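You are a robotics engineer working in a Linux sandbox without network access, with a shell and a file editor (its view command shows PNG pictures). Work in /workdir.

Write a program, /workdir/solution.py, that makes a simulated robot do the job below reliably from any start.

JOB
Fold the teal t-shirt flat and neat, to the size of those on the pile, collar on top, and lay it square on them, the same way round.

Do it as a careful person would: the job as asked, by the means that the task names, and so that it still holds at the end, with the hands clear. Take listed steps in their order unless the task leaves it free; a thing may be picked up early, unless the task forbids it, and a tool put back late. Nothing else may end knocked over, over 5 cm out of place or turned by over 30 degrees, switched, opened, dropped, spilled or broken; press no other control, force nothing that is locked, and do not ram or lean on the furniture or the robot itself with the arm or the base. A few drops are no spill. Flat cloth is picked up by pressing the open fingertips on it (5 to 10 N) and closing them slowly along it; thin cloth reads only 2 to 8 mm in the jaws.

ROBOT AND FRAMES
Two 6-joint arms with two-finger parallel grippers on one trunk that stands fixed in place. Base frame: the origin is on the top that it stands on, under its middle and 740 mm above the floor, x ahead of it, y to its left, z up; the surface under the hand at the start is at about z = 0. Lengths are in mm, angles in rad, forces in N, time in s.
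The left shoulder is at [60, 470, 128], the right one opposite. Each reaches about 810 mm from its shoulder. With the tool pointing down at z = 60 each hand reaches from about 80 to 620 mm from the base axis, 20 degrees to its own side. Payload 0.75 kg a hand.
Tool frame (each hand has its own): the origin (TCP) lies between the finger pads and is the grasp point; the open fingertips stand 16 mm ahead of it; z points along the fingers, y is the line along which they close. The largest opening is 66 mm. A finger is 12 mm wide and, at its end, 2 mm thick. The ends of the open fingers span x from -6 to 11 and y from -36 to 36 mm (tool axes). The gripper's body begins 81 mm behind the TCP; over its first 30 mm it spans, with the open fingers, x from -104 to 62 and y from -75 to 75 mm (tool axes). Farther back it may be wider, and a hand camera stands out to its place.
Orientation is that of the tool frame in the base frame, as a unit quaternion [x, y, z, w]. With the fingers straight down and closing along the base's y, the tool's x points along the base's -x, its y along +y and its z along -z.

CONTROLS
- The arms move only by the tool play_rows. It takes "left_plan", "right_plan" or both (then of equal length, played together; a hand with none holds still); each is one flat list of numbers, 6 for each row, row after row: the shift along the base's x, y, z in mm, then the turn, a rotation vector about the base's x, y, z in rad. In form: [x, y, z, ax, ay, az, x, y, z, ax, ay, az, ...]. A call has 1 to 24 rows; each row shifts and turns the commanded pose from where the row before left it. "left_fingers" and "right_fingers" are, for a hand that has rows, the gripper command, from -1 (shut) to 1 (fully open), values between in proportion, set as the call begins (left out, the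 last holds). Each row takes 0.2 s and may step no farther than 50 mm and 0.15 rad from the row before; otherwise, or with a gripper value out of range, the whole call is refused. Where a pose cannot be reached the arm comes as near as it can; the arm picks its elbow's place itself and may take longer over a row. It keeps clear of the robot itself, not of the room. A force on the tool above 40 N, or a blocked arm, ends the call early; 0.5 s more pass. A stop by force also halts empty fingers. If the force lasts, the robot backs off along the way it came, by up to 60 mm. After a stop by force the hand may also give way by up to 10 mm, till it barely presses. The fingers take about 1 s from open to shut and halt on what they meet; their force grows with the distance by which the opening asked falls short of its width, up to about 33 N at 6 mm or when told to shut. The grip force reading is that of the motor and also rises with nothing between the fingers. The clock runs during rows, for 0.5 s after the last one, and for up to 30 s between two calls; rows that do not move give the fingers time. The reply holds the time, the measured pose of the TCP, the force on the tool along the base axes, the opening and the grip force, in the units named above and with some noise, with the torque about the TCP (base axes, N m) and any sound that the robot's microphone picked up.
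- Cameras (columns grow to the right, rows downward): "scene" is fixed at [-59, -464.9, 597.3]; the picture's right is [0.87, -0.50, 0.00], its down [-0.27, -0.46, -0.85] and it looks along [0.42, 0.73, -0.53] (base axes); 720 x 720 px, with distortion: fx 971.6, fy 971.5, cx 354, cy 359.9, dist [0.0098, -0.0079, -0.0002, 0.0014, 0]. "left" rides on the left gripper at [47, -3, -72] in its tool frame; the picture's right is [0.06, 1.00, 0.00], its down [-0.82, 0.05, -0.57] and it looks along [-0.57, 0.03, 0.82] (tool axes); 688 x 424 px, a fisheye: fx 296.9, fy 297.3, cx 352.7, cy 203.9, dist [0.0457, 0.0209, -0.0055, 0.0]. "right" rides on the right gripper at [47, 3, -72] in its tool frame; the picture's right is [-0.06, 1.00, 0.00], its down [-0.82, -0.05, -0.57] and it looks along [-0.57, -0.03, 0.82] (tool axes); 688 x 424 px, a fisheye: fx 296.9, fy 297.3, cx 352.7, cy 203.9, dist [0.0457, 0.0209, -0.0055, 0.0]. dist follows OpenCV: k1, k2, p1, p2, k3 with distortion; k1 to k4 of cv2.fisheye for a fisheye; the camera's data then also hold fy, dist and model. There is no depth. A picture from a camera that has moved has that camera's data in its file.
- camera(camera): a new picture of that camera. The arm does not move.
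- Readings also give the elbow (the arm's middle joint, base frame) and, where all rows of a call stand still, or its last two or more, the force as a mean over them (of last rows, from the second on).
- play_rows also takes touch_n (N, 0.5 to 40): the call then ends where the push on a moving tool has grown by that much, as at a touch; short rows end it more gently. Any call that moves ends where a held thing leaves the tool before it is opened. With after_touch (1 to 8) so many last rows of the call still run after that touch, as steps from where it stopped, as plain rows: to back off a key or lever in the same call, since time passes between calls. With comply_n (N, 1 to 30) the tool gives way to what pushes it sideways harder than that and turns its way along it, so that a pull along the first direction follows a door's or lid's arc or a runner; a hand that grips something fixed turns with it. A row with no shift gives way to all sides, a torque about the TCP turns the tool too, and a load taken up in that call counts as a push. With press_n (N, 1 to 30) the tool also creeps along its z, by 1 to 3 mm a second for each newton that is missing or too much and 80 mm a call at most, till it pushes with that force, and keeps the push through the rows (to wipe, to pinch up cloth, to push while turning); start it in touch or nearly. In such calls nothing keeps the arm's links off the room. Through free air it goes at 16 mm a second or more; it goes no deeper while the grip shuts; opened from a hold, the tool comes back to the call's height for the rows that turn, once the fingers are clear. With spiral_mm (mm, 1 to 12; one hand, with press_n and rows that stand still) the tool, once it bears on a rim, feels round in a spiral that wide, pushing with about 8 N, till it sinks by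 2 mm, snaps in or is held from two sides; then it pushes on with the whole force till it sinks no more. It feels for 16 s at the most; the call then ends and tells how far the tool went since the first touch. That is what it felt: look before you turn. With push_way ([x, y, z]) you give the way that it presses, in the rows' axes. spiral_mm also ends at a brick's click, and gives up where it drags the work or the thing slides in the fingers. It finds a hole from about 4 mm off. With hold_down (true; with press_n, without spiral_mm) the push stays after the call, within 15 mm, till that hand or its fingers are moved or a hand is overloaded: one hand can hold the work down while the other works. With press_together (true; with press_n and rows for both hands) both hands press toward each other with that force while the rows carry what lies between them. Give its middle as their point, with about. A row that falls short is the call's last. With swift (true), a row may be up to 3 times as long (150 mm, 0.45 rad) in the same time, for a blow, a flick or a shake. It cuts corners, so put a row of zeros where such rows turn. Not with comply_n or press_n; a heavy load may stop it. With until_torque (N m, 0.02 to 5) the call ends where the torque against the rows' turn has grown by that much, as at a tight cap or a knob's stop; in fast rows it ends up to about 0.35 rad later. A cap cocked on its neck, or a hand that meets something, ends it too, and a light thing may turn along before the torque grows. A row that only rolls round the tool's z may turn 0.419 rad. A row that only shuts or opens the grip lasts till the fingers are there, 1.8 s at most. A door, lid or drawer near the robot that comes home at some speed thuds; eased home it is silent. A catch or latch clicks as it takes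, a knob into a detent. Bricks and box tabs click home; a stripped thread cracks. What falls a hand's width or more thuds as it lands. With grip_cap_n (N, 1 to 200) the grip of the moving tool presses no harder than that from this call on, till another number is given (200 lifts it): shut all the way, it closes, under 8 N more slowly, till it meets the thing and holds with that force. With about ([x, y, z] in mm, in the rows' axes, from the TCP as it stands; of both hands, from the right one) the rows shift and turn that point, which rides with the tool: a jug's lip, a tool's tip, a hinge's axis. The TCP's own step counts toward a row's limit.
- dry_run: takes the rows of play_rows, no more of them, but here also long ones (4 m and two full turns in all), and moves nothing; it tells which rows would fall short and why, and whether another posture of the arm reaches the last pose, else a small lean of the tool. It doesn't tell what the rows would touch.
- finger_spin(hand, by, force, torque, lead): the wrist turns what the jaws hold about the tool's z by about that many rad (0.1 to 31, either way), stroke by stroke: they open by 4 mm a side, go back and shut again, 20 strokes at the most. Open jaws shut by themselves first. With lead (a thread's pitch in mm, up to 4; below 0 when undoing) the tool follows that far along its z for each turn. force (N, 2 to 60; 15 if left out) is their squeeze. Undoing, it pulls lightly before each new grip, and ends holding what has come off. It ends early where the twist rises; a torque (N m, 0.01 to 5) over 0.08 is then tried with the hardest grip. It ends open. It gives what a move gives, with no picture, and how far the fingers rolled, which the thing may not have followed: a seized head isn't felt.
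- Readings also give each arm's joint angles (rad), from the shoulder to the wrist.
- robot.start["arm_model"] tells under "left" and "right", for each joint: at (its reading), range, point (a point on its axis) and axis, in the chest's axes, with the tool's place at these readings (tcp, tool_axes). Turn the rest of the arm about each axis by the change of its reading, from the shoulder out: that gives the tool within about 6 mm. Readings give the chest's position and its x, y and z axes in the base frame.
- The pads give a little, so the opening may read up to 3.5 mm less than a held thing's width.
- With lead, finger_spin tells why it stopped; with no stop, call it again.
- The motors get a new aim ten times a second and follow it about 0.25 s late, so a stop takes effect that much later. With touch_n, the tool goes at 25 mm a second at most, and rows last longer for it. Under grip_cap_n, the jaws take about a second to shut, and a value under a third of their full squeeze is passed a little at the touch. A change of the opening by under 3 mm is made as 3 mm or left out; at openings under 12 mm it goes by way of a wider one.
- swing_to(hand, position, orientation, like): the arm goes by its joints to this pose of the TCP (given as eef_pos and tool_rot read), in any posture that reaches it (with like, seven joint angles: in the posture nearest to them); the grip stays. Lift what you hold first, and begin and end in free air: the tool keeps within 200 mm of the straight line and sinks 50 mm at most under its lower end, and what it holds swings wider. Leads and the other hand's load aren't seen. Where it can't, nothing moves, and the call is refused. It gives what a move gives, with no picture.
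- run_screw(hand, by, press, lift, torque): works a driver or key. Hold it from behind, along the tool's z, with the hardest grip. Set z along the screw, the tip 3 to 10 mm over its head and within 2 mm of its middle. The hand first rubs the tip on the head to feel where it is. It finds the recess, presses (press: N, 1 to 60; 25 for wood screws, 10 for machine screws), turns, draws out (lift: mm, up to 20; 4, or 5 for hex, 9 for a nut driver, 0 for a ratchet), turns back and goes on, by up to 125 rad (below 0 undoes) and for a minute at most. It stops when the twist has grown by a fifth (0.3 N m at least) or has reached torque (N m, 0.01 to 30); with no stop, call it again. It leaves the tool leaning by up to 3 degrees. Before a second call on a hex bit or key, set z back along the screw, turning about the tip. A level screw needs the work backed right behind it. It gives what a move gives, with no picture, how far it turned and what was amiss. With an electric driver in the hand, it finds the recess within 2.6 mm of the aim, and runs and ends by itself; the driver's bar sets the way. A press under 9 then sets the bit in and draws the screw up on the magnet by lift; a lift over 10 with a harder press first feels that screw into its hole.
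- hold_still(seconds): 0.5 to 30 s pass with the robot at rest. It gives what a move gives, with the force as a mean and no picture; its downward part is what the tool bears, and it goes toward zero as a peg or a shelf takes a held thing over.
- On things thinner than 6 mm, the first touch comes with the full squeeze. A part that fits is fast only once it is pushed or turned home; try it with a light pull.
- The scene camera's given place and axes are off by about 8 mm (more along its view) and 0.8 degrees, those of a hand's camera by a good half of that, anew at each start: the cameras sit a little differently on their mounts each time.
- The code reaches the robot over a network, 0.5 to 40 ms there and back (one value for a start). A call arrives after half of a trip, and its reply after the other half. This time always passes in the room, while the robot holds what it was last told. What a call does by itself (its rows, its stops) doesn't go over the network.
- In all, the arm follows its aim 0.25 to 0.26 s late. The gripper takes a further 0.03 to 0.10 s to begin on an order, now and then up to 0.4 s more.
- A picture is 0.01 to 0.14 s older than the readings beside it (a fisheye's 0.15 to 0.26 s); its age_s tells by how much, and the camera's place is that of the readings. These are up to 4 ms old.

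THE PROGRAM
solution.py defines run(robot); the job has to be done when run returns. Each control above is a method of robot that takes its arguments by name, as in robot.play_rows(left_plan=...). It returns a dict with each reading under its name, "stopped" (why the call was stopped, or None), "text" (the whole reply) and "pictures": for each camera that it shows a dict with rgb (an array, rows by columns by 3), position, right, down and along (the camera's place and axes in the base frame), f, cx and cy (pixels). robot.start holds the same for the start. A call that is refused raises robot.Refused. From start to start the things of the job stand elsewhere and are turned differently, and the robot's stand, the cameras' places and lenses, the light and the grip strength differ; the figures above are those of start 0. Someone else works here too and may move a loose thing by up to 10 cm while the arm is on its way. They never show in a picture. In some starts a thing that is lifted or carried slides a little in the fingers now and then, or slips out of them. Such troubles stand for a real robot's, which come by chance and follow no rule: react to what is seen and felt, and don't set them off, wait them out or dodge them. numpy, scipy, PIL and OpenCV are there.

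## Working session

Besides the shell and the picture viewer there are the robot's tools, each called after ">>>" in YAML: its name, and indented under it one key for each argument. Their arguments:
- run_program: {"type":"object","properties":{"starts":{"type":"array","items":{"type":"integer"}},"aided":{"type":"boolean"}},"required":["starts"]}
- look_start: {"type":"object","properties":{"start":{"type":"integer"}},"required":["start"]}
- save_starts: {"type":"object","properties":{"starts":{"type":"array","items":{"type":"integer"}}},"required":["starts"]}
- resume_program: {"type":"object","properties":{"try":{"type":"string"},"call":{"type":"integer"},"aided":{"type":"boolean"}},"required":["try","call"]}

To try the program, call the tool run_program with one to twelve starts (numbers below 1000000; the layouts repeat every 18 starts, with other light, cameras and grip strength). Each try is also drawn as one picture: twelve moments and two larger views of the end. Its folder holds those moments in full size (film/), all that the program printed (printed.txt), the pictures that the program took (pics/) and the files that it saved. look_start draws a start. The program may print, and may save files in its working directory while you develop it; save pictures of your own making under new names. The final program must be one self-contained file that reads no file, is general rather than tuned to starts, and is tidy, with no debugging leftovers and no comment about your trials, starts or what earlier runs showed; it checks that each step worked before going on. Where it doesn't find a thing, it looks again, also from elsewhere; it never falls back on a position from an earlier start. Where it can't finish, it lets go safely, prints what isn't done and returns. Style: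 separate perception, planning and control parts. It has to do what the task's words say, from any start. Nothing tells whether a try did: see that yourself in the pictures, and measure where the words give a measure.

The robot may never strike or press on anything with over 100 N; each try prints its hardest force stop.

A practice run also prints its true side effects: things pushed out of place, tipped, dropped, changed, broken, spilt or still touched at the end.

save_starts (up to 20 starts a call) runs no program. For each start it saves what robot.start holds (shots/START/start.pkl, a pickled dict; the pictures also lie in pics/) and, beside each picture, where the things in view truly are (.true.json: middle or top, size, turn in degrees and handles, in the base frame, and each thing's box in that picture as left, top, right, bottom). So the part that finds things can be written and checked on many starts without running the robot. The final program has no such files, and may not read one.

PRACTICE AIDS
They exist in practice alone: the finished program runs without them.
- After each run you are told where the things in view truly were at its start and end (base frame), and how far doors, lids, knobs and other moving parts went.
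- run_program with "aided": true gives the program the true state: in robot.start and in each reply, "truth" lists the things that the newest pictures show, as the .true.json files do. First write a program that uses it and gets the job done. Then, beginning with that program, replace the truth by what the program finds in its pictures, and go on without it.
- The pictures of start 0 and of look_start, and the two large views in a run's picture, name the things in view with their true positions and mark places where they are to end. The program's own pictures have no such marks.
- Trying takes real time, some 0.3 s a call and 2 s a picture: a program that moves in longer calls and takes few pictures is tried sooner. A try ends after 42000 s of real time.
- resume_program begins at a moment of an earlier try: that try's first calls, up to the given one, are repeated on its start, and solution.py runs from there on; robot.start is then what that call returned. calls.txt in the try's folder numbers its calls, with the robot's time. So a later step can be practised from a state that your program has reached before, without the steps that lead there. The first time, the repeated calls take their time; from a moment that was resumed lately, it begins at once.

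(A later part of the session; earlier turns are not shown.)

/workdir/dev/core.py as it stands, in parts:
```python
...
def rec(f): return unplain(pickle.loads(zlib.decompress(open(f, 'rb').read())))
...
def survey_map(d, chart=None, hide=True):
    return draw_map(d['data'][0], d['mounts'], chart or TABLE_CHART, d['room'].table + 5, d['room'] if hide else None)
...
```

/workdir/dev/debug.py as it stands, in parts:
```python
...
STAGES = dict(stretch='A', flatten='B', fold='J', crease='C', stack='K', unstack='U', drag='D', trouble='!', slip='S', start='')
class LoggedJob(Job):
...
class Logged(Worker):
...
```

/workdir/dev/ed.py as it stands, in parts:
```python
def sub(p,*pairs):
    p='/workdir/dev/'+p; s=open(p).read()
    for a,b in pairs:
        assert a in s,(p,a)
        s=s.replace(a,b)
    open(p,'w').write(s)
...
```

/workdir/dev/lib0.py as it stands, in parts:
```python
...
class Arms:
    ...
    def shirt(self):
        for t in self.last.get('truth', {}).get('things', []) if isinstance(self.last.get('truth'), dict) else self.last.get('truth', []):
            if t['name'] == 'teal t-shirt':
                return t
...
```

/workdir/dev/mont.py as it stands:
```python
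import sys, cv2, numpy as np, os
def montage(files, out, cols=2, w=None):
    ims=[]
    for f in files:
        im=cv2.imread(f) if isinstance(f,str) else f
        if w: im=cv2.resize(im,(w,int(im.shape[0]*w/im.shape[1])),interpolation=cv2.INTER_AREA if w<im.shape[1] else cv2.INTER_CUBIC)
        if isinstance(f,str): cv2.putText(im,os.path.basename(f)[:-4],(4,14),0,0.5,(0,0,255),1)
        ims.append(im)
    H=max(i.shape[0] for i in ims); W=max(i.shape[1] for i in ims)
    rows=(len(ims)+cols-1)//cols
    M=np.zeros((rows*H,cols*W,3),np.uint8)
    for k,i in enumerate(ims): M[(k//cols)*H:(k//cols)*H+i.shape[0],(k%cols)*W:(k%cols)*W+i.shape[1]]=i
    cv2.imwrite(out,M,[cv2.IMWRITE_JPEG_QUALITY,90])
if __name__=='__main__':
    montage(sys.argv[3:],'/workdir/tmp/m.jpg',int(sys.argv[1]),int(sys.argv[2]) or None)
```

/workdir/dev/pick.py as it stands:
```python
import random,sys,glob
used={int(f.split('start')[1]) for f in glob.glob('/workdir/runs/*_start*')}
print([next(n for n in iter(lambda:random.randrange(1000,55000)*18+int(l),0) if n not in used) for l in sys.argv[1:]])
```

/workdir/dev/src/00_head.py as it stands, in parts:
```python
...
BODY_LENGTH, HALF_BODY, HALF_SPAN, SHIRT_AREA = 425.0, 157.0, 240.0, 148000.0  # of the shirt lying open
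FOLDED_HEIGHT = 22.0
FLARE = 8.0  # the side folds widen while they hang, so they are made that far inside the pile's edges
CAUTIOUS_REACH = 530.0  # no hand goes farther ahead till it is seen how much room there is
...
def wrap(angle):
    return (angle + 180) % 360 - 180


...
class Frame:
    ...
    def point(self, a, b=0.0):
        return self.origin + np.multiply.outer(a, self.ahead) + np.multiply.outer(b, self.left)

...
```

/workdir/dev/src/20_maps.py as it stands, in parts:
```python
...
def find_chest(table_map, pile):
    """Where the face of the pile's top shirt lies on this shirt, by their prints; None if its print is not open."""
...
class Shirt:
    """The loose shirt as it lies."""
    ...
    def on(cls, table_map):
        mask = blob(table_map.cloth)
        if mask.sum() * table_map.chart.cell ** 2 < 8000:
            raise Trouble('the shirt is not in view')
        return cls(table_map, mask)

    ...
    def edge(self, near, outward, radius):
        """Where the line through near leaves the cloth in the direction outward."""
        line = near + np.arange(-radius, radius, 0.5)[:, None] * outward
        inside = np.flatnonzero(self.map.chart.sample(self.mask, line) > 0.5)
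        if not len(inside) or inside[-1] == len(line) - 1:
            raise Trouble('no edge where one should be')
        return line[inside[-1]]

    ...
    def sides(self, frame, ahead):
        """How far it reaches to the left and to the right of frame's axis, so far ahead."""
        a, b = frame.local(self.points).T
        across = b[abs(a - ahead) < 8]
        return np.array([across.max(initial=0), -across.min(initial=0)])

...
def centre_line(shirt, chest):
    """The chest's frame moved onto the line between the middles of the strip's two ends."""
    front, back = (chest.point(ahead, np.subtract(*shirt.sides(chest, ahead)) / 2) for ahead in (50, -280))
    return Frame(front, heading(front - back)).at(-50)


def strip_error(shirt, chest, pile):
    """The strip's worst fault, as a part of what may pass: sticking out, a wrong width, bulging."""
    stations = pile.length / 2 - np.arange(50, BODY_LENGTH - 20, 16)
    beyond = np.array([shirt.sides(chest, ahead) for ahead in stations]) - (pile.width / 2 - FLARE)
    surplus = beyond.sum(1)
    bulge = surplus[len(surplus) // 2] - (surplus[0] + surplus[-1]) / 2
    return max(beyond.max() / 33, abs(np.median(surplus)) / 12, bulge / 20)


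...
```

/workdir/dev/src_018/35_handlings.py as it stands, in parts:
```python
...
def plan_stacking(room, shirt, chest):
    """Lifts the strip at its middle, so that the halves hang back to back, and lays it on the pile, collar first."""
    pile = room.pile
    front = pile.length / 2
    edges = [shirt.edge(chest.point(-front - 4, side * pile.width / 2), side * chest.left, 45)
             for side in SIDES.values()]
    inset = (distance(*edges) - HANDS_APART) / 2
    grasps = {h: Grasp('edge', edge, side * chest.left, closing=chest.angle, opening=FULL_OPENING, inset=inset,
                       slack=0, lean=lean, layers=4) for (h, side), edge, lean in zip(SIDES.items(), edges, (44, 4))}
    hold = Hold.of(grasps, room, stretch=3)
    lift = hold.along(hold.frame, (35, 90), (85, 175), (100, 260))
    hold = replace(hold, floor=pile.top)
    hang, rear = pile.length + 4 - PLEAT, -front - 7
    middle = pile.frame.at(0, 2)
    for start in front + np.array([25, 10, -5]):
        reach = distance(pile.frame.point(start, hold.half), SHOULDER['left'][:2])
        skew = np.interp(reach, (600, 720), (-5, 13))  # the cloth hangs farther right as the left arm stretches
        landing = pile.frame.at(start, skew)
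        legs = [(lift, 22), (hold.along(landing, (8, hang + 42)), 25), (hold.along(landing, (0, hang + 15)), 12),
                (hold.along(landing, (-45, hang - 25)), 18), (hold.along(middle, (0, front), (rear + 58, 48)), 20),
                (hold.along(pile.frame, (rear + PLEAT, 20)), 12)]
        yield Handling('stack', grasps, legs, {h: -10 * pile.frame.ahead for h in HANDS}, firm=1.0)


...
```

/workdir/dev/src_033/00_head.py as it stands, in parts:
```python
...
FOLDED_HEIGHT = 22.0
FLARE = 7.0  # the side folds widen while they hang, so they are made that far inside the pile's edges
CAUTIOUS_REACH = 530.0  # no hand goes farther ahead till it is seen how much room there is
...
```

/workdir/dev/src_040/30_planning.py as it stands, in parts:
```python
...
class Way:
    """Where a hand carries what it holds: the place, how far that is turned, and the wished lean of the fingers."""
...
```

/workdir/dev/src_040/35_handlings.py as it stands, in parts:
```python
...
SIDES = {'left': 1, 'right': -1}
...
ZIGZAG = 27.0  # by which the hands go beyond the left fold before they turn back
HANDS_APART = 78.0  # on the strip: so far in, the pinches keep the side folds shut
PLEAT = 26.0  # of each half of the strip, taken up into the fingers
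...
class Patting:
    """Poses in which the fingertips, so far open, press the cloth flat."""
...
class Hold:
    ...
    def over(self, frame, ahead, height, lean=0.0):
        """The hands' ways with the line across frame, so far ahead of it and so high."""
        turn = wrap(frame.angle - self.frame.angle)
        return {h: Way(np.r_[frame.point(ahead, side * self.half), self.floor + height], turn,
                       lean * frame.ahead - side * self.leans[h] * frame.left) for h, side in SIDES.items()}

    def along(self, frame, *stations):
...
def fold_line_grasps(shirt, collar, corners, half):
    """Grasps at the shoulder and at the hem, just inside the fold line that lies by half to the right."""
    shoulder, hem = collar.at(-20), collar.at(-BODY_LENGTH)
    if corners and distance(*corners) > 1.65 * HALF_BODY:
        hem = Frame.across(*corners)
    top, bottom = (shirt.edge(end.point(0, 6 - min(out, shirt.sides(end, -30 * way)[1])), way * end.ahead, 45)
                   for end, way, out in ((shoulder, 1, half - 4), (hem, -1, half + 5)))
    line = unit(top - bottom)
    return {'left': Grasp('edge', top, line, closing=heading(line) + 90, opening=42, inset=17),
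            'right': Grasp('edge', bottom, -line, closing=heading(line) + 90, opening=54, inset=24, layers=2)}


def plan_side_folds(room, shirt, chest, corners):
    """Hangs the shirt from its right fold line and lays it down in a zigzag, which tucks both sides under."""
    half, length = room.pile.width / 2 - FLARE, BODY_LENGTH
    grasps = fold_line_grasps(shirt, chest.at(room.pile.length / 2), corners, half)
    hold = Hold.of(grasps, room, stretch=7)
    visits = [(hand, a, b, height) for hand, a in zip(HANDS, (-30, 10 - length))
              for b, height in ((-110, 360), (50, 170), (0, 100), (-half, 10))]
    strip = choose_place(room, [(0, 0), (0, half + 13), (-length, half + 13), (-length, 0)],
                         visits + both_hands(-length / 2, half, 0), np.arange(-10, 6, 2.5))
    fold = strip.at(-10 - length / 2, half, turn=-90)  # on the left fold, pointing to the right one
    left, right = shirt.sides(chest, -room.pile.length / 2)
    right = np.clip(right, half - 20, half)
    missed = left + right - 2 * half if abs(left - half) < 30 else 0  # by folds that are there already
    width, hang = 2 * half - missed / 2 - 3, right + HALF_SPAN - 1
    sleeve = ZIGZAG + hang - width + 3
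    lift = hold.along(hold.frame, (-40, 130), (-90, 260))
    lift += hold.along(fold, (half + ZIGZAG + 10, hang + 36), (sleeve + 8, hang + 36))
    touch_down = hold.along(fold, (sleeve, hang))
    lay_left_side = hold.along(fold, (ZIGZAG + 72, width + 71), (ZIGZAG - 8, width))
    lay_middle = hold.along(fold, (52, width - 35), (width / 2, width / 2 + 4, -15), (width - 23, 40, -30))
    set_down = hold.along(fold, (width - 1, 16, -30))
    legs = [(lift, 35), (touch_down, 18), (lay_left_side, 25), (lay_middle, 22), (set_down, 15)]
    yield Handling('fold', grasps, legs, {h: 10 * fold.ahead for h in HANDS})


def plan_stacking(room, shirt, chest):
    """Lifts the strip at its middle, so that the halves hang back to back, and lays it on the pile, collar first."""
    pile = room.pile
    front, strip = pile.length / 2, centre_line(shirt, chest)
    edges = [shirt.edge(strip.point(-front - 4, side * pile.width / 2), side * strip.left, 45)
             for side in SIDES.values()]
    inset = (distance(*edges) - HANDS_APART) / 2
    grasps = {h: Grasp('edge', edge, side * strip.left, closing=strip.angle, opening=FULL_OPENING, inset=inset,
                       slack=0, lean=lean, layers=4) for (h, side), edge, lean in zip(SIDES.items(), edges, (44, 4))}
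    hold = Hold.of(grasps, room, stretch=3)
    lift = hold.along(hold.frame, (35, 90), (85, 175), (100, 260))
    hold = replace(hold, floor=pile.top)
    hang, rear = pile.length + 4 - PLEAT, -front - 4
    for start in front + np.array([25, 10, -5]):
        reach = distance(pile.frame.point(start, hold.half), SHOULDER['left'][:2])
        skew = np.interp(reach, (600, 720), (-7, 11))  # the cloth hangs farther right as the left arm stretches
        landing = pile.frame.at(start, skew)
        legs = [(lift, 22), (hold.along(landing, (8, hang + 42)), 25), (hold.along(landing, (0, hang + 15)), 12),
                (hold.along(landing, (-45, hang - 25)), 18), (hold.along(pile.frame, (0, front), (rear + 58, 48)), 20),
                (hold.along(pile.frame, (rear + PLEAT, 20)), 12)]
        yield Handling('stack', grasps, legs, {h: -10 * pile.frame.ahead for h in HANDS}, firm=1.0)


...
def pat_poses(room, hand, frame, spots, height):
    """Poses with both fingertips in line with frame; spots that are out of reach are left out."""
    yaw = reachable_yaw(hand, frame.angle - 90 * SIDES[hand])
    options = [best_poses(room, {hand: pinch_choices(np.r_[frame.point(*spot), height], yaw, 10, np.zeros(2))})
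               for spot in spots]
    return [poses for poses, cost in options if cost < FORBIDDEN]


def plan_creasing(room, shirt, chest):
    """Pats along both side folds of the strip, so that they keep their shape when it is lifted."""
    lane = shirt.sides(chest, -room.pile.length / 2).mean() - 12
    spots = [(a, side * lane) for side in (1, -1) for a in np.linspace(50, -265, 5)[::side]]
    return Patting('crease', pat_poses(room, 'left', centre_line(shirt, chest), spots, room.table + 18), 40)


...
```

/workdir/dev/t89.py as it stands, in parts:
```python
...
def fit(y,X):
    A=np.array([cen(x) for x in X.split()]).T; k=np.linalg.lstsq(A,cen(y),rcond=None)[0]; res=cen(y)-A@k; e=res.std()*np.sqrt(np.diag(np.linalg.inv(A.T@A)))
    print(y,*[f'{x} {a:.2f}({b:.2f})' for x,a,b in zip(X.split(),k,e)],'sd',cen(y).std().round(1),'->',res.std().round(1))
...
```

View /workdir/tmp/m.jpg

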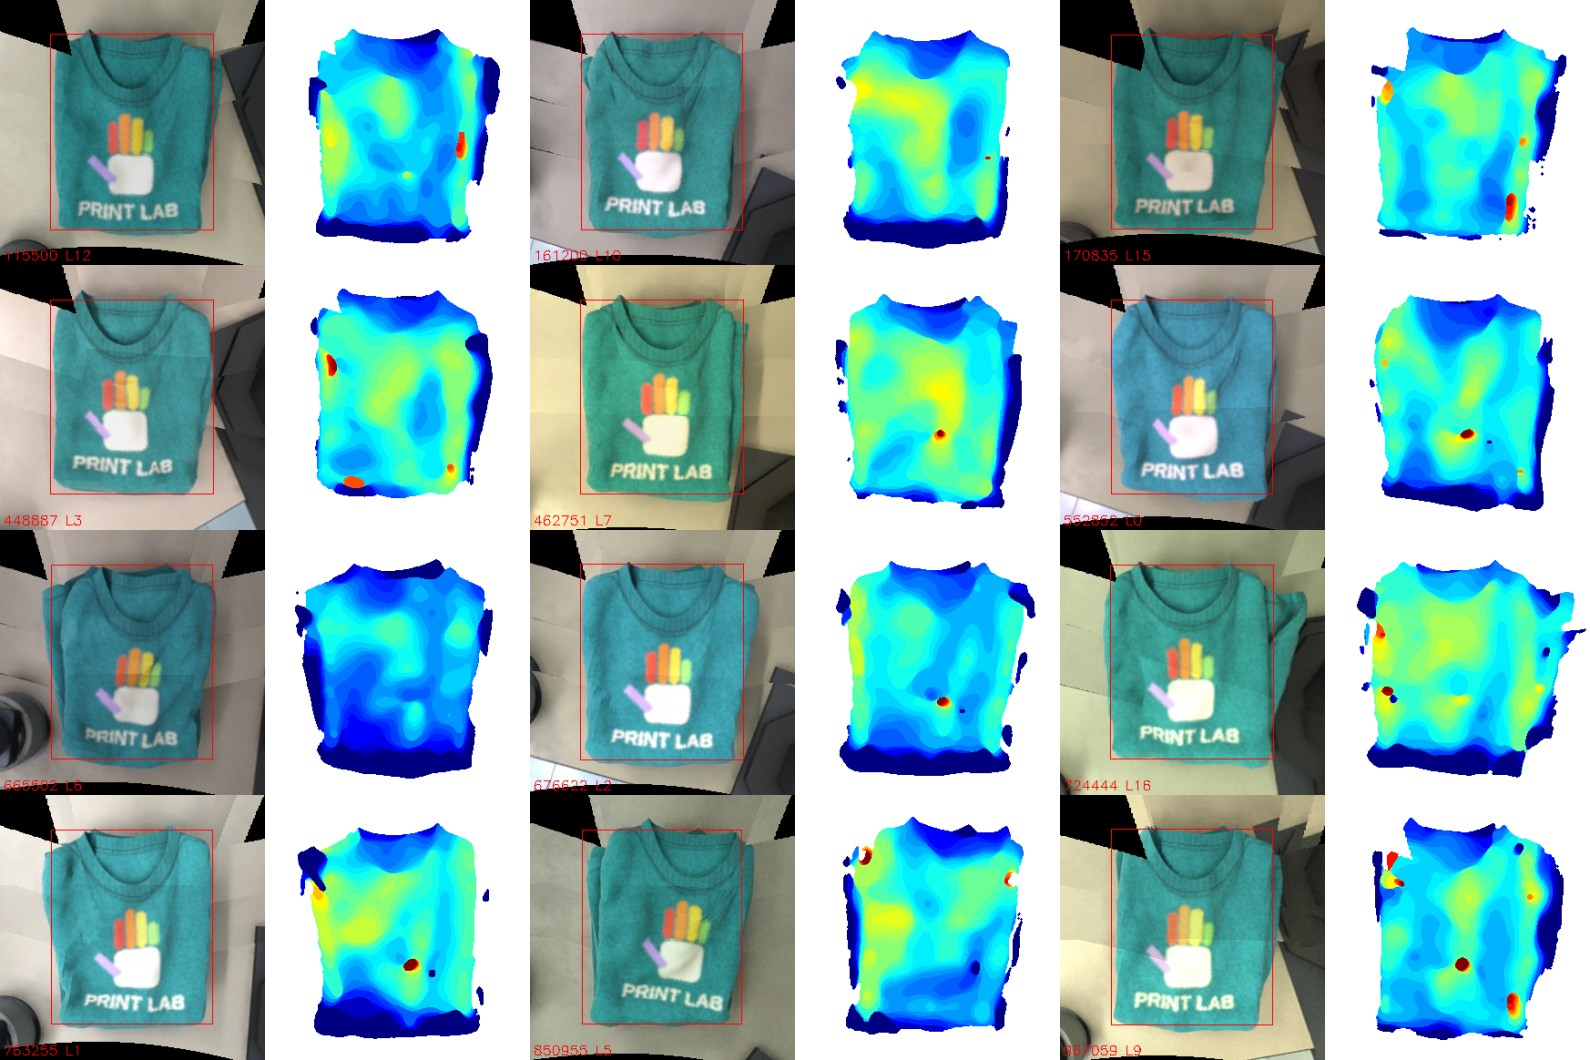

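```bash
cd /workdir/dev; cat > t93.py <<'E'
# mean profile of the first strips of debug runs (before and after creasing)
exec(open('core.py').read())
for run in sys.argv[1:]:
  for pat in ('C','K'):
    P=[]
    for D in sorted(glob.glob(f'/workdir/runs/{run}_start*')):
        fs=sorted(glob.glob(D+f'/*_{pat}_survey.pkl'))
        if not fs: continue
        d=rec(fs[0]); m=survey_map(d); s=Shirt.on(m); p=d['room'].pile; c=find_chest(m,p)
        if not c: continue
        r=np.array([s.sides(c,p.length/2-a) for a in (50,90,130,220,300,390)]); P.append(np.r_[r.T.ravel(),p.width])
        if pat=='C': print(D[-6:],r.T.round().astype(int).tolist(),round(strip_error(s,c,p),2))
    if P: print(run,pat,'median',np.median(P,0),'sd',np.std(P,0))
E
python3 t93.py 041 039
```

```text
109255 [[81, 82, 86, 90, 90, 87], [67, 71, 74, 74, 71, 71]] 0.52
199103 [[85, 88, 94, 100, 100, 96], [61, 64, 65, 62, 61, 62]] 0.59
238771 [[84, 86, 88, 95, 96, 95], [69, 69, 68, 68, 73, 73]] 0.5
300188 [[66, 68, 72, 74, 79, 84], [78, 80, 109, 74, 71, 72]] 0.98
377370 [[82, 83, 84, 89, 91, 92], [75, 75, 79, 73, 70, 66]] 0.35
382200 [[63, 66, 70, 74, 77, 65], [71, 78, 84, 72, 69, 73]] 1.29
456501 [[88, 88, 92, 93, 89, 82], [74, 76, 76, 77, 77, 77]] 0.5
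489180 [[69, 74, 78, 84, 88, 86], [67, 69, 69, 66, 68, 66]] 0.93
619809 [[81, 84, 86, 86, 81, 75], [65, 67, 69, 69, 72, 80]] 0.55
701449 [[84, 85, 86, 85, 83, 76], [74, 76, 75, 77, 79, 83]] 0.2
842290 [[69, 78, 82, 82, 82, 80], [73, 76, 82, 74, 77, 82]] 0.45
861921 [[81, 83, 87, 89, 88, 85], [69, 71, 74, 72, 72, 73]] 0.37
041 C median [ 81.   82.8  85.6  87.5  87.7  84.5  70.   72.9  74.9  72.8  71.8  73.  177.5] sd [ 8.1  7.1  7.   7.5  6.7  8.5  4.7  4.7 11.   4.4  4.4  6.3  0.8]
041 K median [ 82.1  85.   86.4  89.4  89.5  87.7  72.2  73.5  76.2  71.7  70.3  71.2 177.5] sd [ 8.8  7.2  5.4  5.2  5.1  7.3  4.9  4.  10.8  4.8  6.   7.8  0.8]
101066 [[77, 82, 88, 94, 95, 88], [78, 81, 82, 79, 74, 74]] 0.78
155291 [[85, 87, 88, 91, 93, 94], [60, 62, 65, 65, 65, 72]] 0.43
212785 [[86, 86, 88, 91, 93, 94], [66, 71, 72, 74, 74, 81]] 0.4
294918 [[77, 82, 90, 96, 99, 99], [78, 78, 76, 71, 64, 63]] 0.6
397531 [[83, 84, 88, 88, 87, 90], [68, 70, 70, 70, 71, 75]] 0.34
425135 [[70, 75, 78, 83, 83, 82], [84, 84, 94, 82, 81, 80]] 0.41
528222 [[82, 84, 80, 86, 86, 75], [65, 66, 67, 65, 69, 66]] 1.1
573033 [[65, 66, 68, 72, 74, 72], [86, 89, 108, 91, 92, 89]] 0.81
583190 [[80, 82, 86, 91, 90, 89], [79, 81, 80, 77, 73, 69]] 0.44
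675522 [[99, 100, 104, 108, 109, 108], [68, 67, 66, 66, 65, 65]] 1.08
786298 [[67, 74, 80, 86, 88, 89], [81, 82, 80, 75, 71, 67]] 0.42
819164 [[80, 82, 84, 83, 79, 72], [80, 81, 80, 78, 77, 80]] 0.27
039 C median [ 79.6  82.3  86.7  89.5  88.7  88.8  78.   79.6  78.   74.6  72.   72.9 178. ] sd [ 8.9  7.9  8.2  8.4  8.8 10.5  8.2  8.  12.1  7.3  7.6  7.6  0.8]
039 K median [ 81.8  85.   87.8  91.1  90.6  89.2  79.7  79.8  77.2  74.9  72.1  75.  178. ] sd [10.3  8.8  8.9  9.5 10.1 12.2  8.1  8.2 12.2  7.2  7.5  9.8  0.8]
```

```bash
cd /workdir/dev; python3 - <<'E'
exec(open('t89.py').read().split("fit('dR'")[0])
fit('gr','Rm insR h0R gl cre'); fit('gl','Lm insL h0L gr cre'); fit('gr','W ap cre rt1')
for r in sorted(rows,key=lambda r:r['gr'])[:14]: print(r['run'],r['s'],int(r['s'])%18,*[f'{k}{r[k]:.0f}' for k in 'dR h0R Lm Rm Rh insR obl'.split()],*[f'{r[k]}' for k in 'gl gr gr2 gr5'.split()])
E
grep -h "^K " ../runs/041_start861921/log.txt | head -8 | cut -c1-260
```

```text
gr Rm 0.01(0.01) insR 0.01(0.01) h0R 0.00(0.01) gl 0.54(0.11) cre 0.02(0.14) sd 0.6 -> 0.6
gl Lm 0.00(0.01) insL -0.00(0.01) h0L -0.01(0.01) gr 0.38(0.08) cre 0.05(0.12) sd 0.6 -> 0.5
gr W 0.00(0.01) ap -0.00(0.01) cre 0.06(0.15) rt1 0.00(0.02) sd 0.6 -> 0.6
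019 307311 15 dR56 h0R-17 Lm96 Rm67 Rh65 insR45 obl1 6.5 5.2 5.0 5.0
019 690066 0 dR53 h0R-26 Lm81 Rm82 Rh83 insR40 obl-3 6.0 5.2 5.2 5.0
018 981638 8 dR43 h0R-5 Lm93 Rm75 Rh75 insR46 obl3 6.8 5.3 5.3 5.3
016 848331 9 dR60 h0R-31 Lm91 Rm79 Rh74 insR41 obl-5 6.6 5.4 5.1 5.1
032 485446 4 dR12 h0R-6 Lm78 Rm75 Rh68 insR37 obl-3 6.2 5.5 5.5 5.5
041 861921 9 dR95 h0R-22 Lm88 Rm75 Rh80 insR44 obl0 6.7 5.5 5.2 5.2
017 733161 3 dR50 h0R-13 Lm92 Rm80 Rh73 insR36 obl-1 6.7 5.6 5.3 5.3
039 819164 2 dR31 h0R-14 Lm86 Rm79 Rh80 insR46 obl0 6.8 5.6 5.6 5.6
016 281544 6 dR70 h0R-12 Lm91 Rm79 Rh77 insR41 obl-3 6.9 5.8 5.7 5.6
032 209526 6 dR24 h0R-16 Lm83 Rm82 Rh80 insR40 obl-2 5.2 5.8 5.8 5.8
039 583190 8 dR39 h0R-18 Lm94 Rm79 Rh72 insR50 obl-1 6.8 5.8 5.0 4.7
018 194555 11 dR34 h0R-3 Lm72 Rm69 Rh75 insR33 obl-1 6.7 5.9 5.9 5.9
018 611956 10 dR14 h0R1 Lm79 Rm74 Rh63 insR38 obl-7 6.1 5.9 5.6 5.6
032 582647 5 dR38 h0R-11 Lm77 Rm73 Rh80 insR36 obl-1 7.0 5.9 5.5 5.5
K pile t=266.8 w=1686
K survey t=277.2 w=1697 open=0.47 top=25.0 own=[[117, 72, 1], [119, 48, 5], [414, 151, 8], [431, 17, 1]] neck=[528.0, 110.0, 1.0]
K plan t=277.2 w=1702 stack cost 637 end [array([  16., -168.,   73.]), array([ -10., -248.,   73.])]
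K aim t=286.8 w=1711 shift=[ 8.  0.  2. -1.] differs=[7.2 2.5]
K pressed t=290.9 w=1767 | l [313 129   1] e=[ 4.1 -5.4  8.2] yaw=-84 tilt=[  5 -43] g=65.7 F=[ 0  2 11] | r [320  48   1] e=[1.8 2.4 2.7] yaw=-85 tilt=[0 7] g=65.9 F=[ 0  1 12]
K shut t=294.1 w=1866 | l [313 129   1] e=[ 2.7 -7.   7.9] yaw=-85 tilt=[  5 -43] g=6.7 F=[-1  2 11] | r [320  48   1] e=[1.5 2.9 2.4] yaw=-85 tilt=[0 7] g=5.5 F=[-4 -7 10]
K at t=295.2 w=1894 | l [316 122  34] e=[ 0.3  4.1 -3.1] yaw=-85 tilt=[  3 -41] g=6.5 F=[ 0 -2 -5] | r [321  51  28] e=[ 0.1  1.1 12.8] yaw=-85 tilt=[-1  6] g=5.5 F=[ -5 -10  -1]
K at t=298.8 w=1976 | l [413 136 264] e=[-2.8 -1.7  1.4] yaw=-85 tilt=[  4 -44] g=6.5 F=[-3  1 -3] | r [419  59 258] e=[-1.2  2.9 -6.5] yaw=-84 tilt=[39 19] g=5.2 F=[ 5 12  3]
```

```bash
cd /workdir/dev; python3 - <<'E'
from ed import *
sub('src/00_head.py',("FLARE = 8.0  # the side folds widen while they hang, so they are made that far inside the pile's edges","FLARE = 7.0  # the side folds widen while they hang, so they are made that far inside the pile's edges"))
sub('src/20_maps.py',("abs(np.median(surplus)) / 12","abs(np.median(surplus)) / 16"))
sub('src/35_handlings.py',
("HANDS_APART = 78.0","TAPER = np.array([11.0, -11.0])  # added to the strip's width at collar and hem, so that its lower half stays hidden\nHANDS_APART = 78.0"),
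('''        """The hands' ways with the line across frame, so far ahead of it and so high."""
        turn = wrap(frame.angle - self.frame.angle)
        return {h: Way(np.r_[frame.point(ahead, side * self.half), self.floor + height], turn,
                       lean * frame.ahead - side * self.leans[h] * frame.left) for h, side in SIDES.items()}
''','''        """The hands' ways with the line across frame, so far ahead of it and so high (both hands, or each)."""
        turn = wrap(frame.angle - self.frame.angle)
        return {h: Way(np.r_[frame.point(a, side * self.half), self.floor + z], turn,
                       lean * frame.ahead - side * self.leans[h] * frame.left)
                for (h, side), a, z in zip(SIDES.items(), np.broadcast_to(ahead, 2), np.broadcast_to(height, 2))}
'''),
('''    top, bottom = (shirt.edge(end.point(0, 6 - min(out, shirt.sides(end, -30 * way)[1])), way * end.ahead, 45)
                   for end, way, out in ((shoulder, 1, half - 4), (hem, -1, half + 5)))
''','''    top, bottom = (shirt.edge(end.point(0, 6 - min(half + 4, shirt.sides(end, -30 * way)[1])), way * end.ahead, 45)
                   for end, way in ((shoulder, 1), (hem, -1)))
'''),
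("width, hang = 2 * half - missed / 2 - 3, right + HALF_SPAN - 1","width, hang = 2 * half + TAPER - missed / 2 - 3, right + HALF_SPAN + 3"),
("(-7, 11))","(-5, 13))"),
('''    lane = shirt.sides(chest, -room.pile.length / 2).mean() - 12
    spots = [(a, side * lane) for side in (1, -1) for a in np.linspace(50, -265, 5)[::side]]
    return Patting('crease', pat_poses(room, 'left', centre_line(shirt, chest), spots, room.table + 18), 40)
''','''    lanes = np.linspace(*((a, shirt.sides(chest, a).mean() - 10) for a in (50, -275)), 6)
    spots = np.r_[lanes, lanes[::-1] * [1, -1]]
    return Patting('crease', pat_poses(room, 'left', centre_line(shirt, chest), spots, room.table + 18), 40)
'''))
E
cat > e26.py <<'E'
def run(robot):
    job = LoggedJob(Logged(robot))
    job.run()
    print(''.join(STAGES[d] for d in job.history))
E
./build.sh e26.py; time python3 fake2.py 9 2>&1 | tail -5; grep -h "^J at\|^C pressed\|plan\|!!" ../tmp/fake9/log.txt | cut -c1-170 | tail -32
```

```text
Done.
ABJCK
9 t 350.6 cpu 43
A plan t=26.2 w=13 stretch cost 44 end [array([440., 202.,  35.]), array([440., -82.,  35.])]
B plan t=65.6 w=20 flatten cost 583 end [array([ 97., 218.,  10.]), array([ 84., -81.,  10.])]
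J plan t=104.7 w=27 fold cost 660 end [array([506.,  39.,  16.]), array([124.,  28.,  16.])]
J at t=119.4 w=27 | l [471 -28  26] e=[ 0.5 -0.7  7.9] yaw=-183 tilt=[30 -1] g=6 F=[-1  0  0] | r [106 -14  26] e=[0.2 1.3 5.7] yaw=-3 tilt=[-9  0] g=6 F=[ 0 -1  0]
J at t=123.1 w=27 | l [507  17 360] e=[-3.4  4.6 -7.8] yaw=-175 tilt=[ 40 -40] g=6 F=[-1  0  0] | r [131 -38 361] e=[ -1.9 -10.5   1.5] yaw=5 tilt=[ 0 16] g=6 F=[ 0 -1  0
J at t=124.4 w=27 | l [506  25 324] e=[ 1.7 -1.9 -3.7] yaw=-175 tilt=[ 32 -40] g=6 F=[-1  0  0] | r [130 -30 325] e=[ 0.5  2.3 -1.8] yaw=5 tilt=[0 8] g=6 F=[ 0 -1  0]
J at t=127.3 w=27 | l [492 189 171] e=[ 2.6 -2.3 -7.6] yaw=-175 tilt=[0 0] g=6 F=[-1  0  0] | r [114 156 149] e=[0.7 4.4 2.9] yaw=5 tilt=[ 0 24] g=6 F=[ 0 -1  0]
J at t=130.0 w=28 | l [503  61  40] e=[ 1.2 -1.5 -3.6] yaw=-175 tilt=[21  6] g=6 F=[-1  0  0] | r [123  50  40] e=[ 0.5  3.  -1.6] yaw=5 tilt=[-3 30] g=6 F=[ 0 -1  0]
J at t=131.3 w=28 | l [505  39  16] e=[ 0.3 -0.1 -4.2] yaw=-175 tilt=[13 -2] g=6 F=[-1  0  0] | r [125  28  16] e=[ 0.  -0.1  2.6] yaw=5 tilt=[-3 30] g=6 F=[ 0 -1  0]
C pressed t=157.0 w=30 | l [472 196  18] e=[ -0.7   0.5 -17. ] yaw=-88 tilt=[0 0] g=40.0 F=[-1  0  0]
C pressed t=162.4 w=30 | l [407 194  18] e=[ -0.9   0.7 -17. ] yaw=-88 tilt=[0 0] g=40.0 F=[-1  0  0]
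C pressed t=167.8 w=30 | l [342 192  18] e=[ -1.   1. -17.] yaw=-88 tilt=[0 0] g=40.0 F=[-1  0  0]
C pressed t=173.2 w=30 | l [277 190  18] e=[ -1.    1.3 -17. ] yaw=-88 tilt=[0 0] g=40.0 F=[-1  0  0]
C pressed t=178.6 w=30 | l [212 188  18] e=[ -0.8   1.5 -17. ] yaw=-88 tilt=[0 0] g=40.0 F=[-1  0  0]
C pressed t=184.0 w=30 | l [147 186  18] e=[ -0.5   1.7 -17. ] yaw=-88 tilt=[0 0] g=40.0 F=[-1  0  0]
C pressed t=189.8 w=30 | l [151  46  18] e=[ -0.3   1.2 -17. ] yaw=-88 tilt=[0 0] g=40.0 F=[-1  0  0]
C pressed t=195.2 w=30 | l [216  48  18] e=[ -0.4   1.2 -17. ] yaw=-88 tilt=[0 0] g=40.0 F=[-1  0  0]
C pressed t=200.6 w=30 | l [281  50  18] e=[ -0.5   1.  -17. ] yaw=-88 tilt=[0 0] g=40.0 F=[-1  0  0]
C pressed t=206.0 w=30 | l [346  52  18] e=[ -0.5   0.8 -17. ] yaw=-88 tilt=[0 0] g=40.0 F=[-1  0  0]
C pressed t=211.4 w=30 | l [411  54  18] e=[ -0.4   0.5 -17. ] yaw=-88 tilt=[0 0] g=40.0 F=[-1  0  0]
C pressed t=216.8 w=30 | l [476  56  18] e=[ -0.3   0.3 -17. ] yaw=-88 tilt=[ 0 -6] g=40.0 F=[-1  0  0]
K plan t=234.3 w=38 stack cost 689 end [array([  17., -170.,   75.]), array([  -9., -250.,   75.])]
   !! Z 291.8 elbow reach [  23. -277.  141.] -500
   !! Z 334.7 elbow reach [ 121. -282.  137.] -501
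   !! Z 339.4 elbow reach [ 121. -282.  141.] -502
real	0m43.421s
user	0m40.061s
sys	0m4.903s
```

```bash
cd /workdir/dev; python3 pick.py 9 16 5 3 15 0 2 6 8 11 13 17
```

```text
[216117, 221020, 628547, 741873, 450303, 506862, 886556, 291588, 943046, 356141, 160969, 187199]
```

>>> run_program:
  starts: [216117,221020,628547,741873,450303,506862,886556,291588,943046,356141,160969,187199]
  aided: true

```text
start 216117: the program ran to its end; ended at 401 s after 223 calls; force stops 0; side effects: none; picture: runs/042_start216117/film.png
truly, at the start (base frame, mm): teal t-shirt middle [335.0, 42.0, 25.0], its own corners (two of the hem, then the upper outer ends) [[303.0, 54.0, 1.0], [296.0, 30.0, 1.0], [359.0, -45.0, 1.0], [233.0, 103.0, 1.0]], the middle of its top edge [342.0, 89.0, 1.0], 25% lying open; lint roller middle [595.0, 490.0, 25.0], turned -91.0 degrees; folded teal t-shirt middle [85.0, -235.0, 49.0]; folded teal t-shirt middle [91.0, -238.0, 29.0]; folded teal t-shirt middle [87.0, -231.0, 9.0]
truly, at the end (base frame, mm): teal t-shirt middle [76.0, -233.0, 62.0], its own corners (two of the hem, then the upper outer ends) [[169.0, -254.0, 63.0], [146.0, -298.0, 63.0], [139.0, -208.0, 65.0], [114.0, -280.0, 68.0]], the middle of its top edge [178.0, -278.0, 61.0], 26% lying open; folded teal t-shirt middle [83.0, -235.0, 44.0]; folded teal t-shirt middle [90.0, -238.0, 27.0]; folded teal t-shirt middle [86.0, -231.0, 9.0]; sticky notes middle [442.0, -509.0, 5.0], turned -108.0 degrees
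Done.
ABJCK

start 221020: the program ran to its end; ended at 406 s after 220 calls; force stops 0; side effects: none; picture: runs/042_start221020/film.png
truly, at the start (base frame, mm): teal t-shirt middle [266.0, 68.0, 23.0], its own corners (two of the hem, then the upper outer ends) [[236.0, 85.0, -1.0], [225.0, 62.0, -1.0], [275.0, -22.0, -1.0], [175.0, 145.0, -1.0]], the middle of its top edge [280.0, 113.0, -1.0], 25% lying open; folded teal t-shirt middle [154.0, -261.0, 47.0]; folded teal t-shirt middle [160.0, -263.0, 27.0]; folded teal t-shirt middle [154.0, -257.0, 7.0]; lint roller middle [551.0, 468.0, 24.0], turned -86.0 degrees
truly, at the end (base frame, mm): teal t-shirt middle [144.0, -256.0, 61.0], its own corners (two of the hem, then the upper outer ends) [[231.0, -246.0, 66.0], [224.0, -309.0, 60.0], [186.0, -213.0, 67.0], [183.0, -295.0, 63.0]], the middle of its top edge [259.0, -269.0, 58.0], 27% lying open; folded teal t-shirt middle [148.0, -261.0, 40.0]; folded teal t-shirt middle [157.0, -263.0, 24.0]; folded teal t-shirt middle [153.0, -257.0, 6.0]; sticky notes middle [487.0, -540.0, 3.0], turned -103.0 degrees
Done.
ABJCK

start 628547: the program ran to its end; ended at 413 s after 224 calls; force stops 0; side effects: none; picture: runs/042_start628547/film.png
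truly, at the start (base frame, mm): teal t-shirt middle [225.0, 177.0, 17.0], its own corners (two of the hem, then the upper outer ends) [[192.0, 184.0, -6.0], [188.0, 159.0, -6.0], [261.0, 93.0, -7.0], [116.0, 224.0, -7.0]], the middle of its top edge [226.0, 224.0, -7.0], 25% lying open; sticky notes middle [551.0, -374.0, -3.0], turned -94.0 degrees; lint roller middle [471.0, 633.0, 18.0], turned -77.0 degrees; folded teal t-shirt middle [213.0, -156.0, 41.0]; folded teal t-shirt middle [218.0, -153.0, 21.0]; folded teal t-shirt middle [210.0, -153.0, 2.0]
truly, at the end (base frame, mm): teal t-shirt middle [205.0, -159.0, 53.0], its own corners (two of the hem, then the upper outer ends) [[265.0, -85.0, 58.0], [294.0, -128.0, 58.0], [213.0, -93.0, 62.0], [255.0, -165.0, 51.0]], the middle of its top edge [293.0, -92.0, 52.0], 26% lying open; folded teal t-shirt middle [212.0, -157.0, 35.0]; folded teal t-shirt middle [218.0, -154.0, 18.0]; folded teal t-shirt middle [210.0, -153.0, 1.0]; sticky notes middle [551.0, -374.0, -3.0], turned -94.0 degrees; lint roller middle [471.0, 633.0, 18.0], turned -77.0 degrees
Done.
ABJCK

start 741873: the program ran to its end; ended at 409 s after 222 calls; force stops 0; side effects: none; picture: runs/042_start741873/film.png
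truly, at the start (base frame, mm): teal t-shirt middle [220.0, 106.0, 19.0], its own corners (two of the hem, then the upper outer ends) [[186.0, 105.0, -4.0], [188.0, 80.0, -4.0], [274.0, 33.0, -5.0], [102.0, 125.0, -5.0]], the middle of its top edge [209.0, 152.0, -4.0], 25% lying open; folded teal t-shirt middle [153.0, -257.0, 43.0]; lint roller middle [439.0, 562.0, 20.0], turned -75.0 degrees; folded teal t-shirt middle [159.0, -260.0, 23.0]; folded teal t-shirt middle [155.0, -252.0, 4.0]
truly, at the end (base frame, mm): teal t-shirt middle [149.0, -253.0, 56.0], its own corners (two of the hem, then the upper outer ends) [[247.0, -283.0, 55.0], [222.0, -320.0, 55.0], [214.0, -227.0, 63.0], [199.0, -250.0, 52.0]], the middle of its top edge [256.0, -294.0, 54.0], 25% lying open; folded teal t-shirt middle [148.0, -255.0, 37.0]; folded teal t-shirt middle [156.0, -259.0, 20.0]; folded teal t-shirt middle [154.0, -252.0, 3.0]; lint roller middle [439.0, 562.0, 20.0], turned -75.0 degrees; sticky notes middle [560.0, -441.0, -1.0], turned -92.0 degrees
Done.
ABJCK

start 450303: the program ran to its end; ended at 397 s after 222 calls; force stops 0; side effects: none; picture: runs/042_start450303/film.png
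truly, at the start (base frame, mm): teal t-shirt middle [342.0, 35.0, 22.0], its own corners (two of the hem, then the upper outer ends) [[313.0, 53.0, -1.0], [302.0, 30.0, -1.0], [350.0, -55.0, -2.0], [253.0, 114.0, -2.0]], the middle of its top edge [358.0, 80.0, -1.0], 25% lying open; folded teal t-shirt middle [95.0, -226.0, 46.0]; folded teal t-shirt middle [100.0, -229.0, 26.0]; folded teal t-shirt middle [97.0, -221.0, 7.0]; lint roller middle [570.0, 469.0, 23.0], turned -87.0 degrees
truly, at the end (base frame, mm): teal t-shirt middle [85.0, -223.0, 58.0], its own corners (two of the hem, then the upper outer ends) [[183.0, -245.0, 59.0], [148.0, -272.0, 62.0], [155.0, -210.0, 60.0], [117.0, -248.0, 51.0]], the middle of its top edge [187.0, -274.0, 57.0], 26% lying open; folded teal t-shirt middle [91.0, -224.0, 39.0]; folded teal t-shirt middle [98.0, -228.0, 22.0]; folded teal t-shirt middle [96.0, -221.0, 5.0]; lint roller middle [570.0, 469.0, 23.0], turned -87.0 degrees; sticky notes middle [475.0, -536.0, 2.0], turned -104.0 degrees
Done.
ABJCK

start 506862: the program ran to its end; ended at 410 s after 223 calls; force stops 0; side effects: none; picture: runs/042_start506862/film.png
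truly, at the start (base frame, mm): teal t-shirt middle [312.0, 22.0, 24.0], its own corners (two of the hem, then the upper outer ends) [[281.0, 36.0, 1.0], [272.0, 12.0, 1.0], [329.0, -67.0, 1.0], [214.0, 90.0, 1.0]], the middle of its top edge [322.0, 68.0, 1.0], 25% lying open; folded teal t-shirt middle [137.0, -228.0, 49.0]; folded teal t-shirt middle [143.0, -226.0, 29.0]; folded teal t-shirt middle [135.0, -223.0, 9.0]; lint roller middle [503.0, 508.0, 25.0], turned -78.0 degrees
truly, at the end (base frame, mm): teal t-shirt middle [118.0, -232.0, 61.0], its own corners (two of the hem, then the upper outer ends) [[213.0, -172.0, 66.0], [204.0, -225.0, 62.0], [113.0, -167.0, 65.0], [162.0, -223.0, 54.0]], the middle of its top edge [213.0, -180.0, 65.0], 26% lying open; folded teal t-shirt middle [132.0, -230.0, 42.0]; folded teal t-shirt middle [141.0, -228.0, 25.0]; folded teal t-shirt middle [134.0, -224.0, 8.0]; lint roller middle [503.0, 508.0, 25.0], turned -78.0 degrees; sticky notes middle [565.0, -501.0, 5.0], turned -95.0 degrees
Done.
ABJCK

start 886556: the program ran to its end; ended at 409 s after 222 calls; force stops 0; side effects: none; picture: runs/042_start886556/film.png
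truly, at the start (base frame, mm): teal t-shirt middle [220.0, 99.0, 19.0], its own corners (two of the hem, then the upper outer ends) [[187.0, 108.0, -5.0], [182.0, 83.0, -5.0], [250.0, 14.0, -5.0], [113.0, 152.0, -5.0]], the middle of its top edge [223.0, 147.0, -5.0], 25% lying open; folded teal t-shirt middle [119.0, -205.0, 43.0]; folded teal t-shirt middle [125.0, -204.0, 23.0]; folded teal t-shirt middle [117.0, -201.0, 3.0]; lint roller middle [466.0, 535.0, 19.0], turned -76.0 degrees
truly, at the end (base frame, mm): teal t-shirt middle [108.0, -210.0, 55.0], its own corners (two of the hem, then the upper outer ends) [[179.0, -167.0, 58.0], [208.0, -232.0, 53.0], [131.0, -145.0, 59.0], [162.0, -249.0, 55.0]], the middle of its top edge [209.0, -158.0, 53.0], 27% lying open; folded teal t-shirt middle [115.0, -208.0, 36.0]; folded teal t-shirt middle [123.0, -205.0, 20.0]; folded teal t-shirt middle [116.0, -202.0, 2.0]; lint roller middle [466.0, 535.0, 19.0], turned -76.0 degrees; sticky notes middle [567.0, -470.0, -1.0], turned -93.0 degrees
Done.
ABJCK

start 291588: the program ran to its end; ended at 410 s after 224 calls; force stops 0; side effects: none; picture: runs/042_start291588/film.png
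truly, at the start (base frame, mm): teal t-shirt middle [305.0, 108.0, 24.0], its own corners (two of the hem, then the upper outer ends) [[279.0, 130.0, 1.0], [264.0, 109.0, 1.0], [297.0, 17.0, 0.0], [230.0, 200.0, 0.0]], the middle of its top edge [327.0, 150.0, 1.0], 25% lying open; folded teal t-shirt middle [103.0, -166.0, 48.0]; folded teal t-shirt middle [109.0, -166.0, 28.0]; folded teal t-shirt middle [102.0, -161.0, 9.0]; lint roller middle [495.0, 583.0, 25.0], turned -81.0 degrees
truly, at the end (base frame, mm): teal t-shirt middle [86.0, -162.0, 59.0], its own corners (two of the hem, then the upper outer ends) [[190.0, -121.0, 62.0], [171.0, -199.0, 60.0], [116.0, -112.0, 67.0], [123.0, -183.0, 54.0]], the middle of its top edge [187.0, -144.0, 67.0], 25% lying open; folded teal t-shirt middle [98.0, -166.0, 40.0]; folded teal t-shirt middle [107.0, -166.0, 24.0]; folded teal t-shirt middle [101.0, -161.0, 8.0]; sticky notes middle [507.0, -427.0, 4.0], turned -98.0 degrees; lint roller middle [495.0, 583.0, 25.0], turned -81.0 degrees
Done.
ABJCK

start 943046: the program ran to its end; ended at 405 s after 224 calls; force stops 0; side effects: none; picture: runs/042_start943046/film.png
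truly, at the start (base frame, mm): teal t-shirt middle [205.0, 139.0, 19.0], its own corners (two of the hem, then the upper outer ends) [[174.0, 154.0, -4.0], [165.0, 131.0, -4.0], [219.0, 50.0, -5.0], [110.0, 211.0, -5.0]], the middle of its top edge [217.0, 185.0, -4.0], 25% lying open; folded teal t-shirt middle [134.0, -185.0, 43.0]; folded teal t-shirt middle [140.0, -185.0, 23.0]; folded teal t-shirt middle [133.0, -180.0, 4.0]; lint roller middle [379.0, 654.0, 20.0], turned -71.0 degrees
truly, at the end (base frame, mm): teal t-shirt middle [124.0, -187.0, 55.0], its own corners (two of the hem, then the upper outer ends) [[218.0, -169.0, 53.0], [218.0, -209.0, 53.0], [158.0, -132.0, 57.0], [171.0, -200.0, 53.0]], the middle of its top edge [237.0, -171.0, 54.0], 25% lying open; folded teal t-shirt middle [132.0, -186.0, 36.0]; folded teal t-shirt middle [140.0, -185.0, 20.0]; folded teal t-shirt middle [133.0, -180.0, 3.0]; sticky notes middle [572.0, -338.0, -1.0], turned -88.0 degrees
Done.
ABJCK

start 356141: the program ran to its end; ended at 399 s after 223 calls; force stops 0; side effects: none; picture: runs/042_start356141/film.png
truly, at the start (base frame, mm): teal t-shirt middle [327.0, 42.0, 22.0], its own corners (two of the hem, then the upper outer ends) [[301.0, 64.0, -1.0], [286.0, 43.0, -1.0], [322.0, -48.0, -2.0], [250.0, 133.0, -2.0]], the middle of its top edge [349.0, 85.0, -1.0], 25% lying open; folded teal t-shirt middle [103.0, -193.0, 46.0]; folded teal t-shirt middle [109.0, -195.0, 26.0]; folded teal t-shirt middle [104.0, -188.0, 7.0]; lint roller middle [592.0, 510.0, 23.0], turned -89.0 degrees
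truly, at the end (base frame, mm): teal t-shirt middle [93.0, -191.0, 58.0], its own corners (two of the hem, then the upper outer ends) [[192.0, -185.0, 63.0], [183.0, -235.0, 58.0], [154.0, -163.0, 63.0], [136.0, -227.0, 62.0]], the middle of its top edge [199.0, -207.0, 57.0], 26% lying open; folded teal t-shirt middle [100.0, -192.0, 38.0]; folded teal t-shirt middle [108.0, -194.0, 22.0]; folded teal t-shirt middle [104.0, -188.0, 6.0]; sticky notes middle [463.0, -492.0, 2.0], turned -106.0 degrees
Done.
ABJCK

start 160969: the program ran to its end; ended at 404 s after 222 calls; force stops 0; side effects: none; picture: runs/042_start160969/film.png
truly, at the start (base frame, mm): teal t-shirt middle [286.0, -5.0, 24.0], its own corners (two of the hem, then the upper outer ends) [[261.0, 18.0, 1.0], [245.0, -2.0, 1.0], [275.0, -95.0, 0.0], [215.0, 90.0, 0.0]], the middle of its top edge [310.0, 36.0, 1.0], 25% lying open; folded teal t-shirt middle [135.0, -244.0, 48.0]; folded teal t-shirt middle [141.0, -246.0, 28.0]; folded teal t-shirt middle [136.0, -239.0, 9.0]
truly, at the end (base frame, mm): teal t-shirt middle [129.0, -236.0, 62.0], its own corners (two of the hem, then the upper outer ends) [[231.0, -240.0, 58.0], [216.0, -274.0, 61.0], [178.0, -196.0, 73.0], [175.0, -289.0, 64.0]], the middle of its top edge [238.0, -257.0, 59.0], 25% lying open; folded teal t-shirt middle [131.0, -242.0, 43.0]; folded teal t-shirt middle [139.0, -245.0, 26.0]; folded teal t-shirt middle [135.0, -239.0, 8.0]; sticky notes middle [394.0, -594.0, 4.0], turned -110.0 degrees
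Done.
ABJCK

start 187199: the program ran to its end; ended at 413 s after 223 calls; force stops 0; side effects: none; picture: runs/042_start187199/film.png
truly, at the start (base frame, mm): teal t-shirt middle [321.0, 146.0, 19.0], its own corners (two of the hem, then the upper outer ends) [[301.0, 173.0, -4.0], [282.0, 156.0, -4.0], [295.0, 59.0, -4.0], [267.0, 252.0, -4.0]], the middle of its top edge [352.0, 182.0, -4.0], 25% lying open; folded teal t-shirt middle [192.0, -158.0, 44.0]; folded teal t-shirt middle [198.0, -157.0, 24.0]; folded teal t-shirt middle [190.0, -154.0, 4.0]; lint roller middle [526.0, 564.0, 20.0], turned -85.0 degrees
truly, at the end (base frame, mm): teal t-shirt middle [179.0, -159.0, 56.0], its own corners (two of the hem, then the upper outer ends) [[258.0, -135.0, 57.0], [270.0, -172.0, 51.0], [200.0, -88.0, 65.0], [241.0, -166.0, 57.0]], the middle of its top edge [286.0, -131.0, 55.0], 26% lying open; folded teal t-shirt middle [188.0, -159.0, 36.0]; folded teal t-shirt middle [196.0, -158.0, 20.0]; folded teal t-shirt middle [190.0, -154.0, 3.0]; sticky notes middle [475.0, -444.0, 0.0], turned -102.0 degrees
Done.
ABJCK
```

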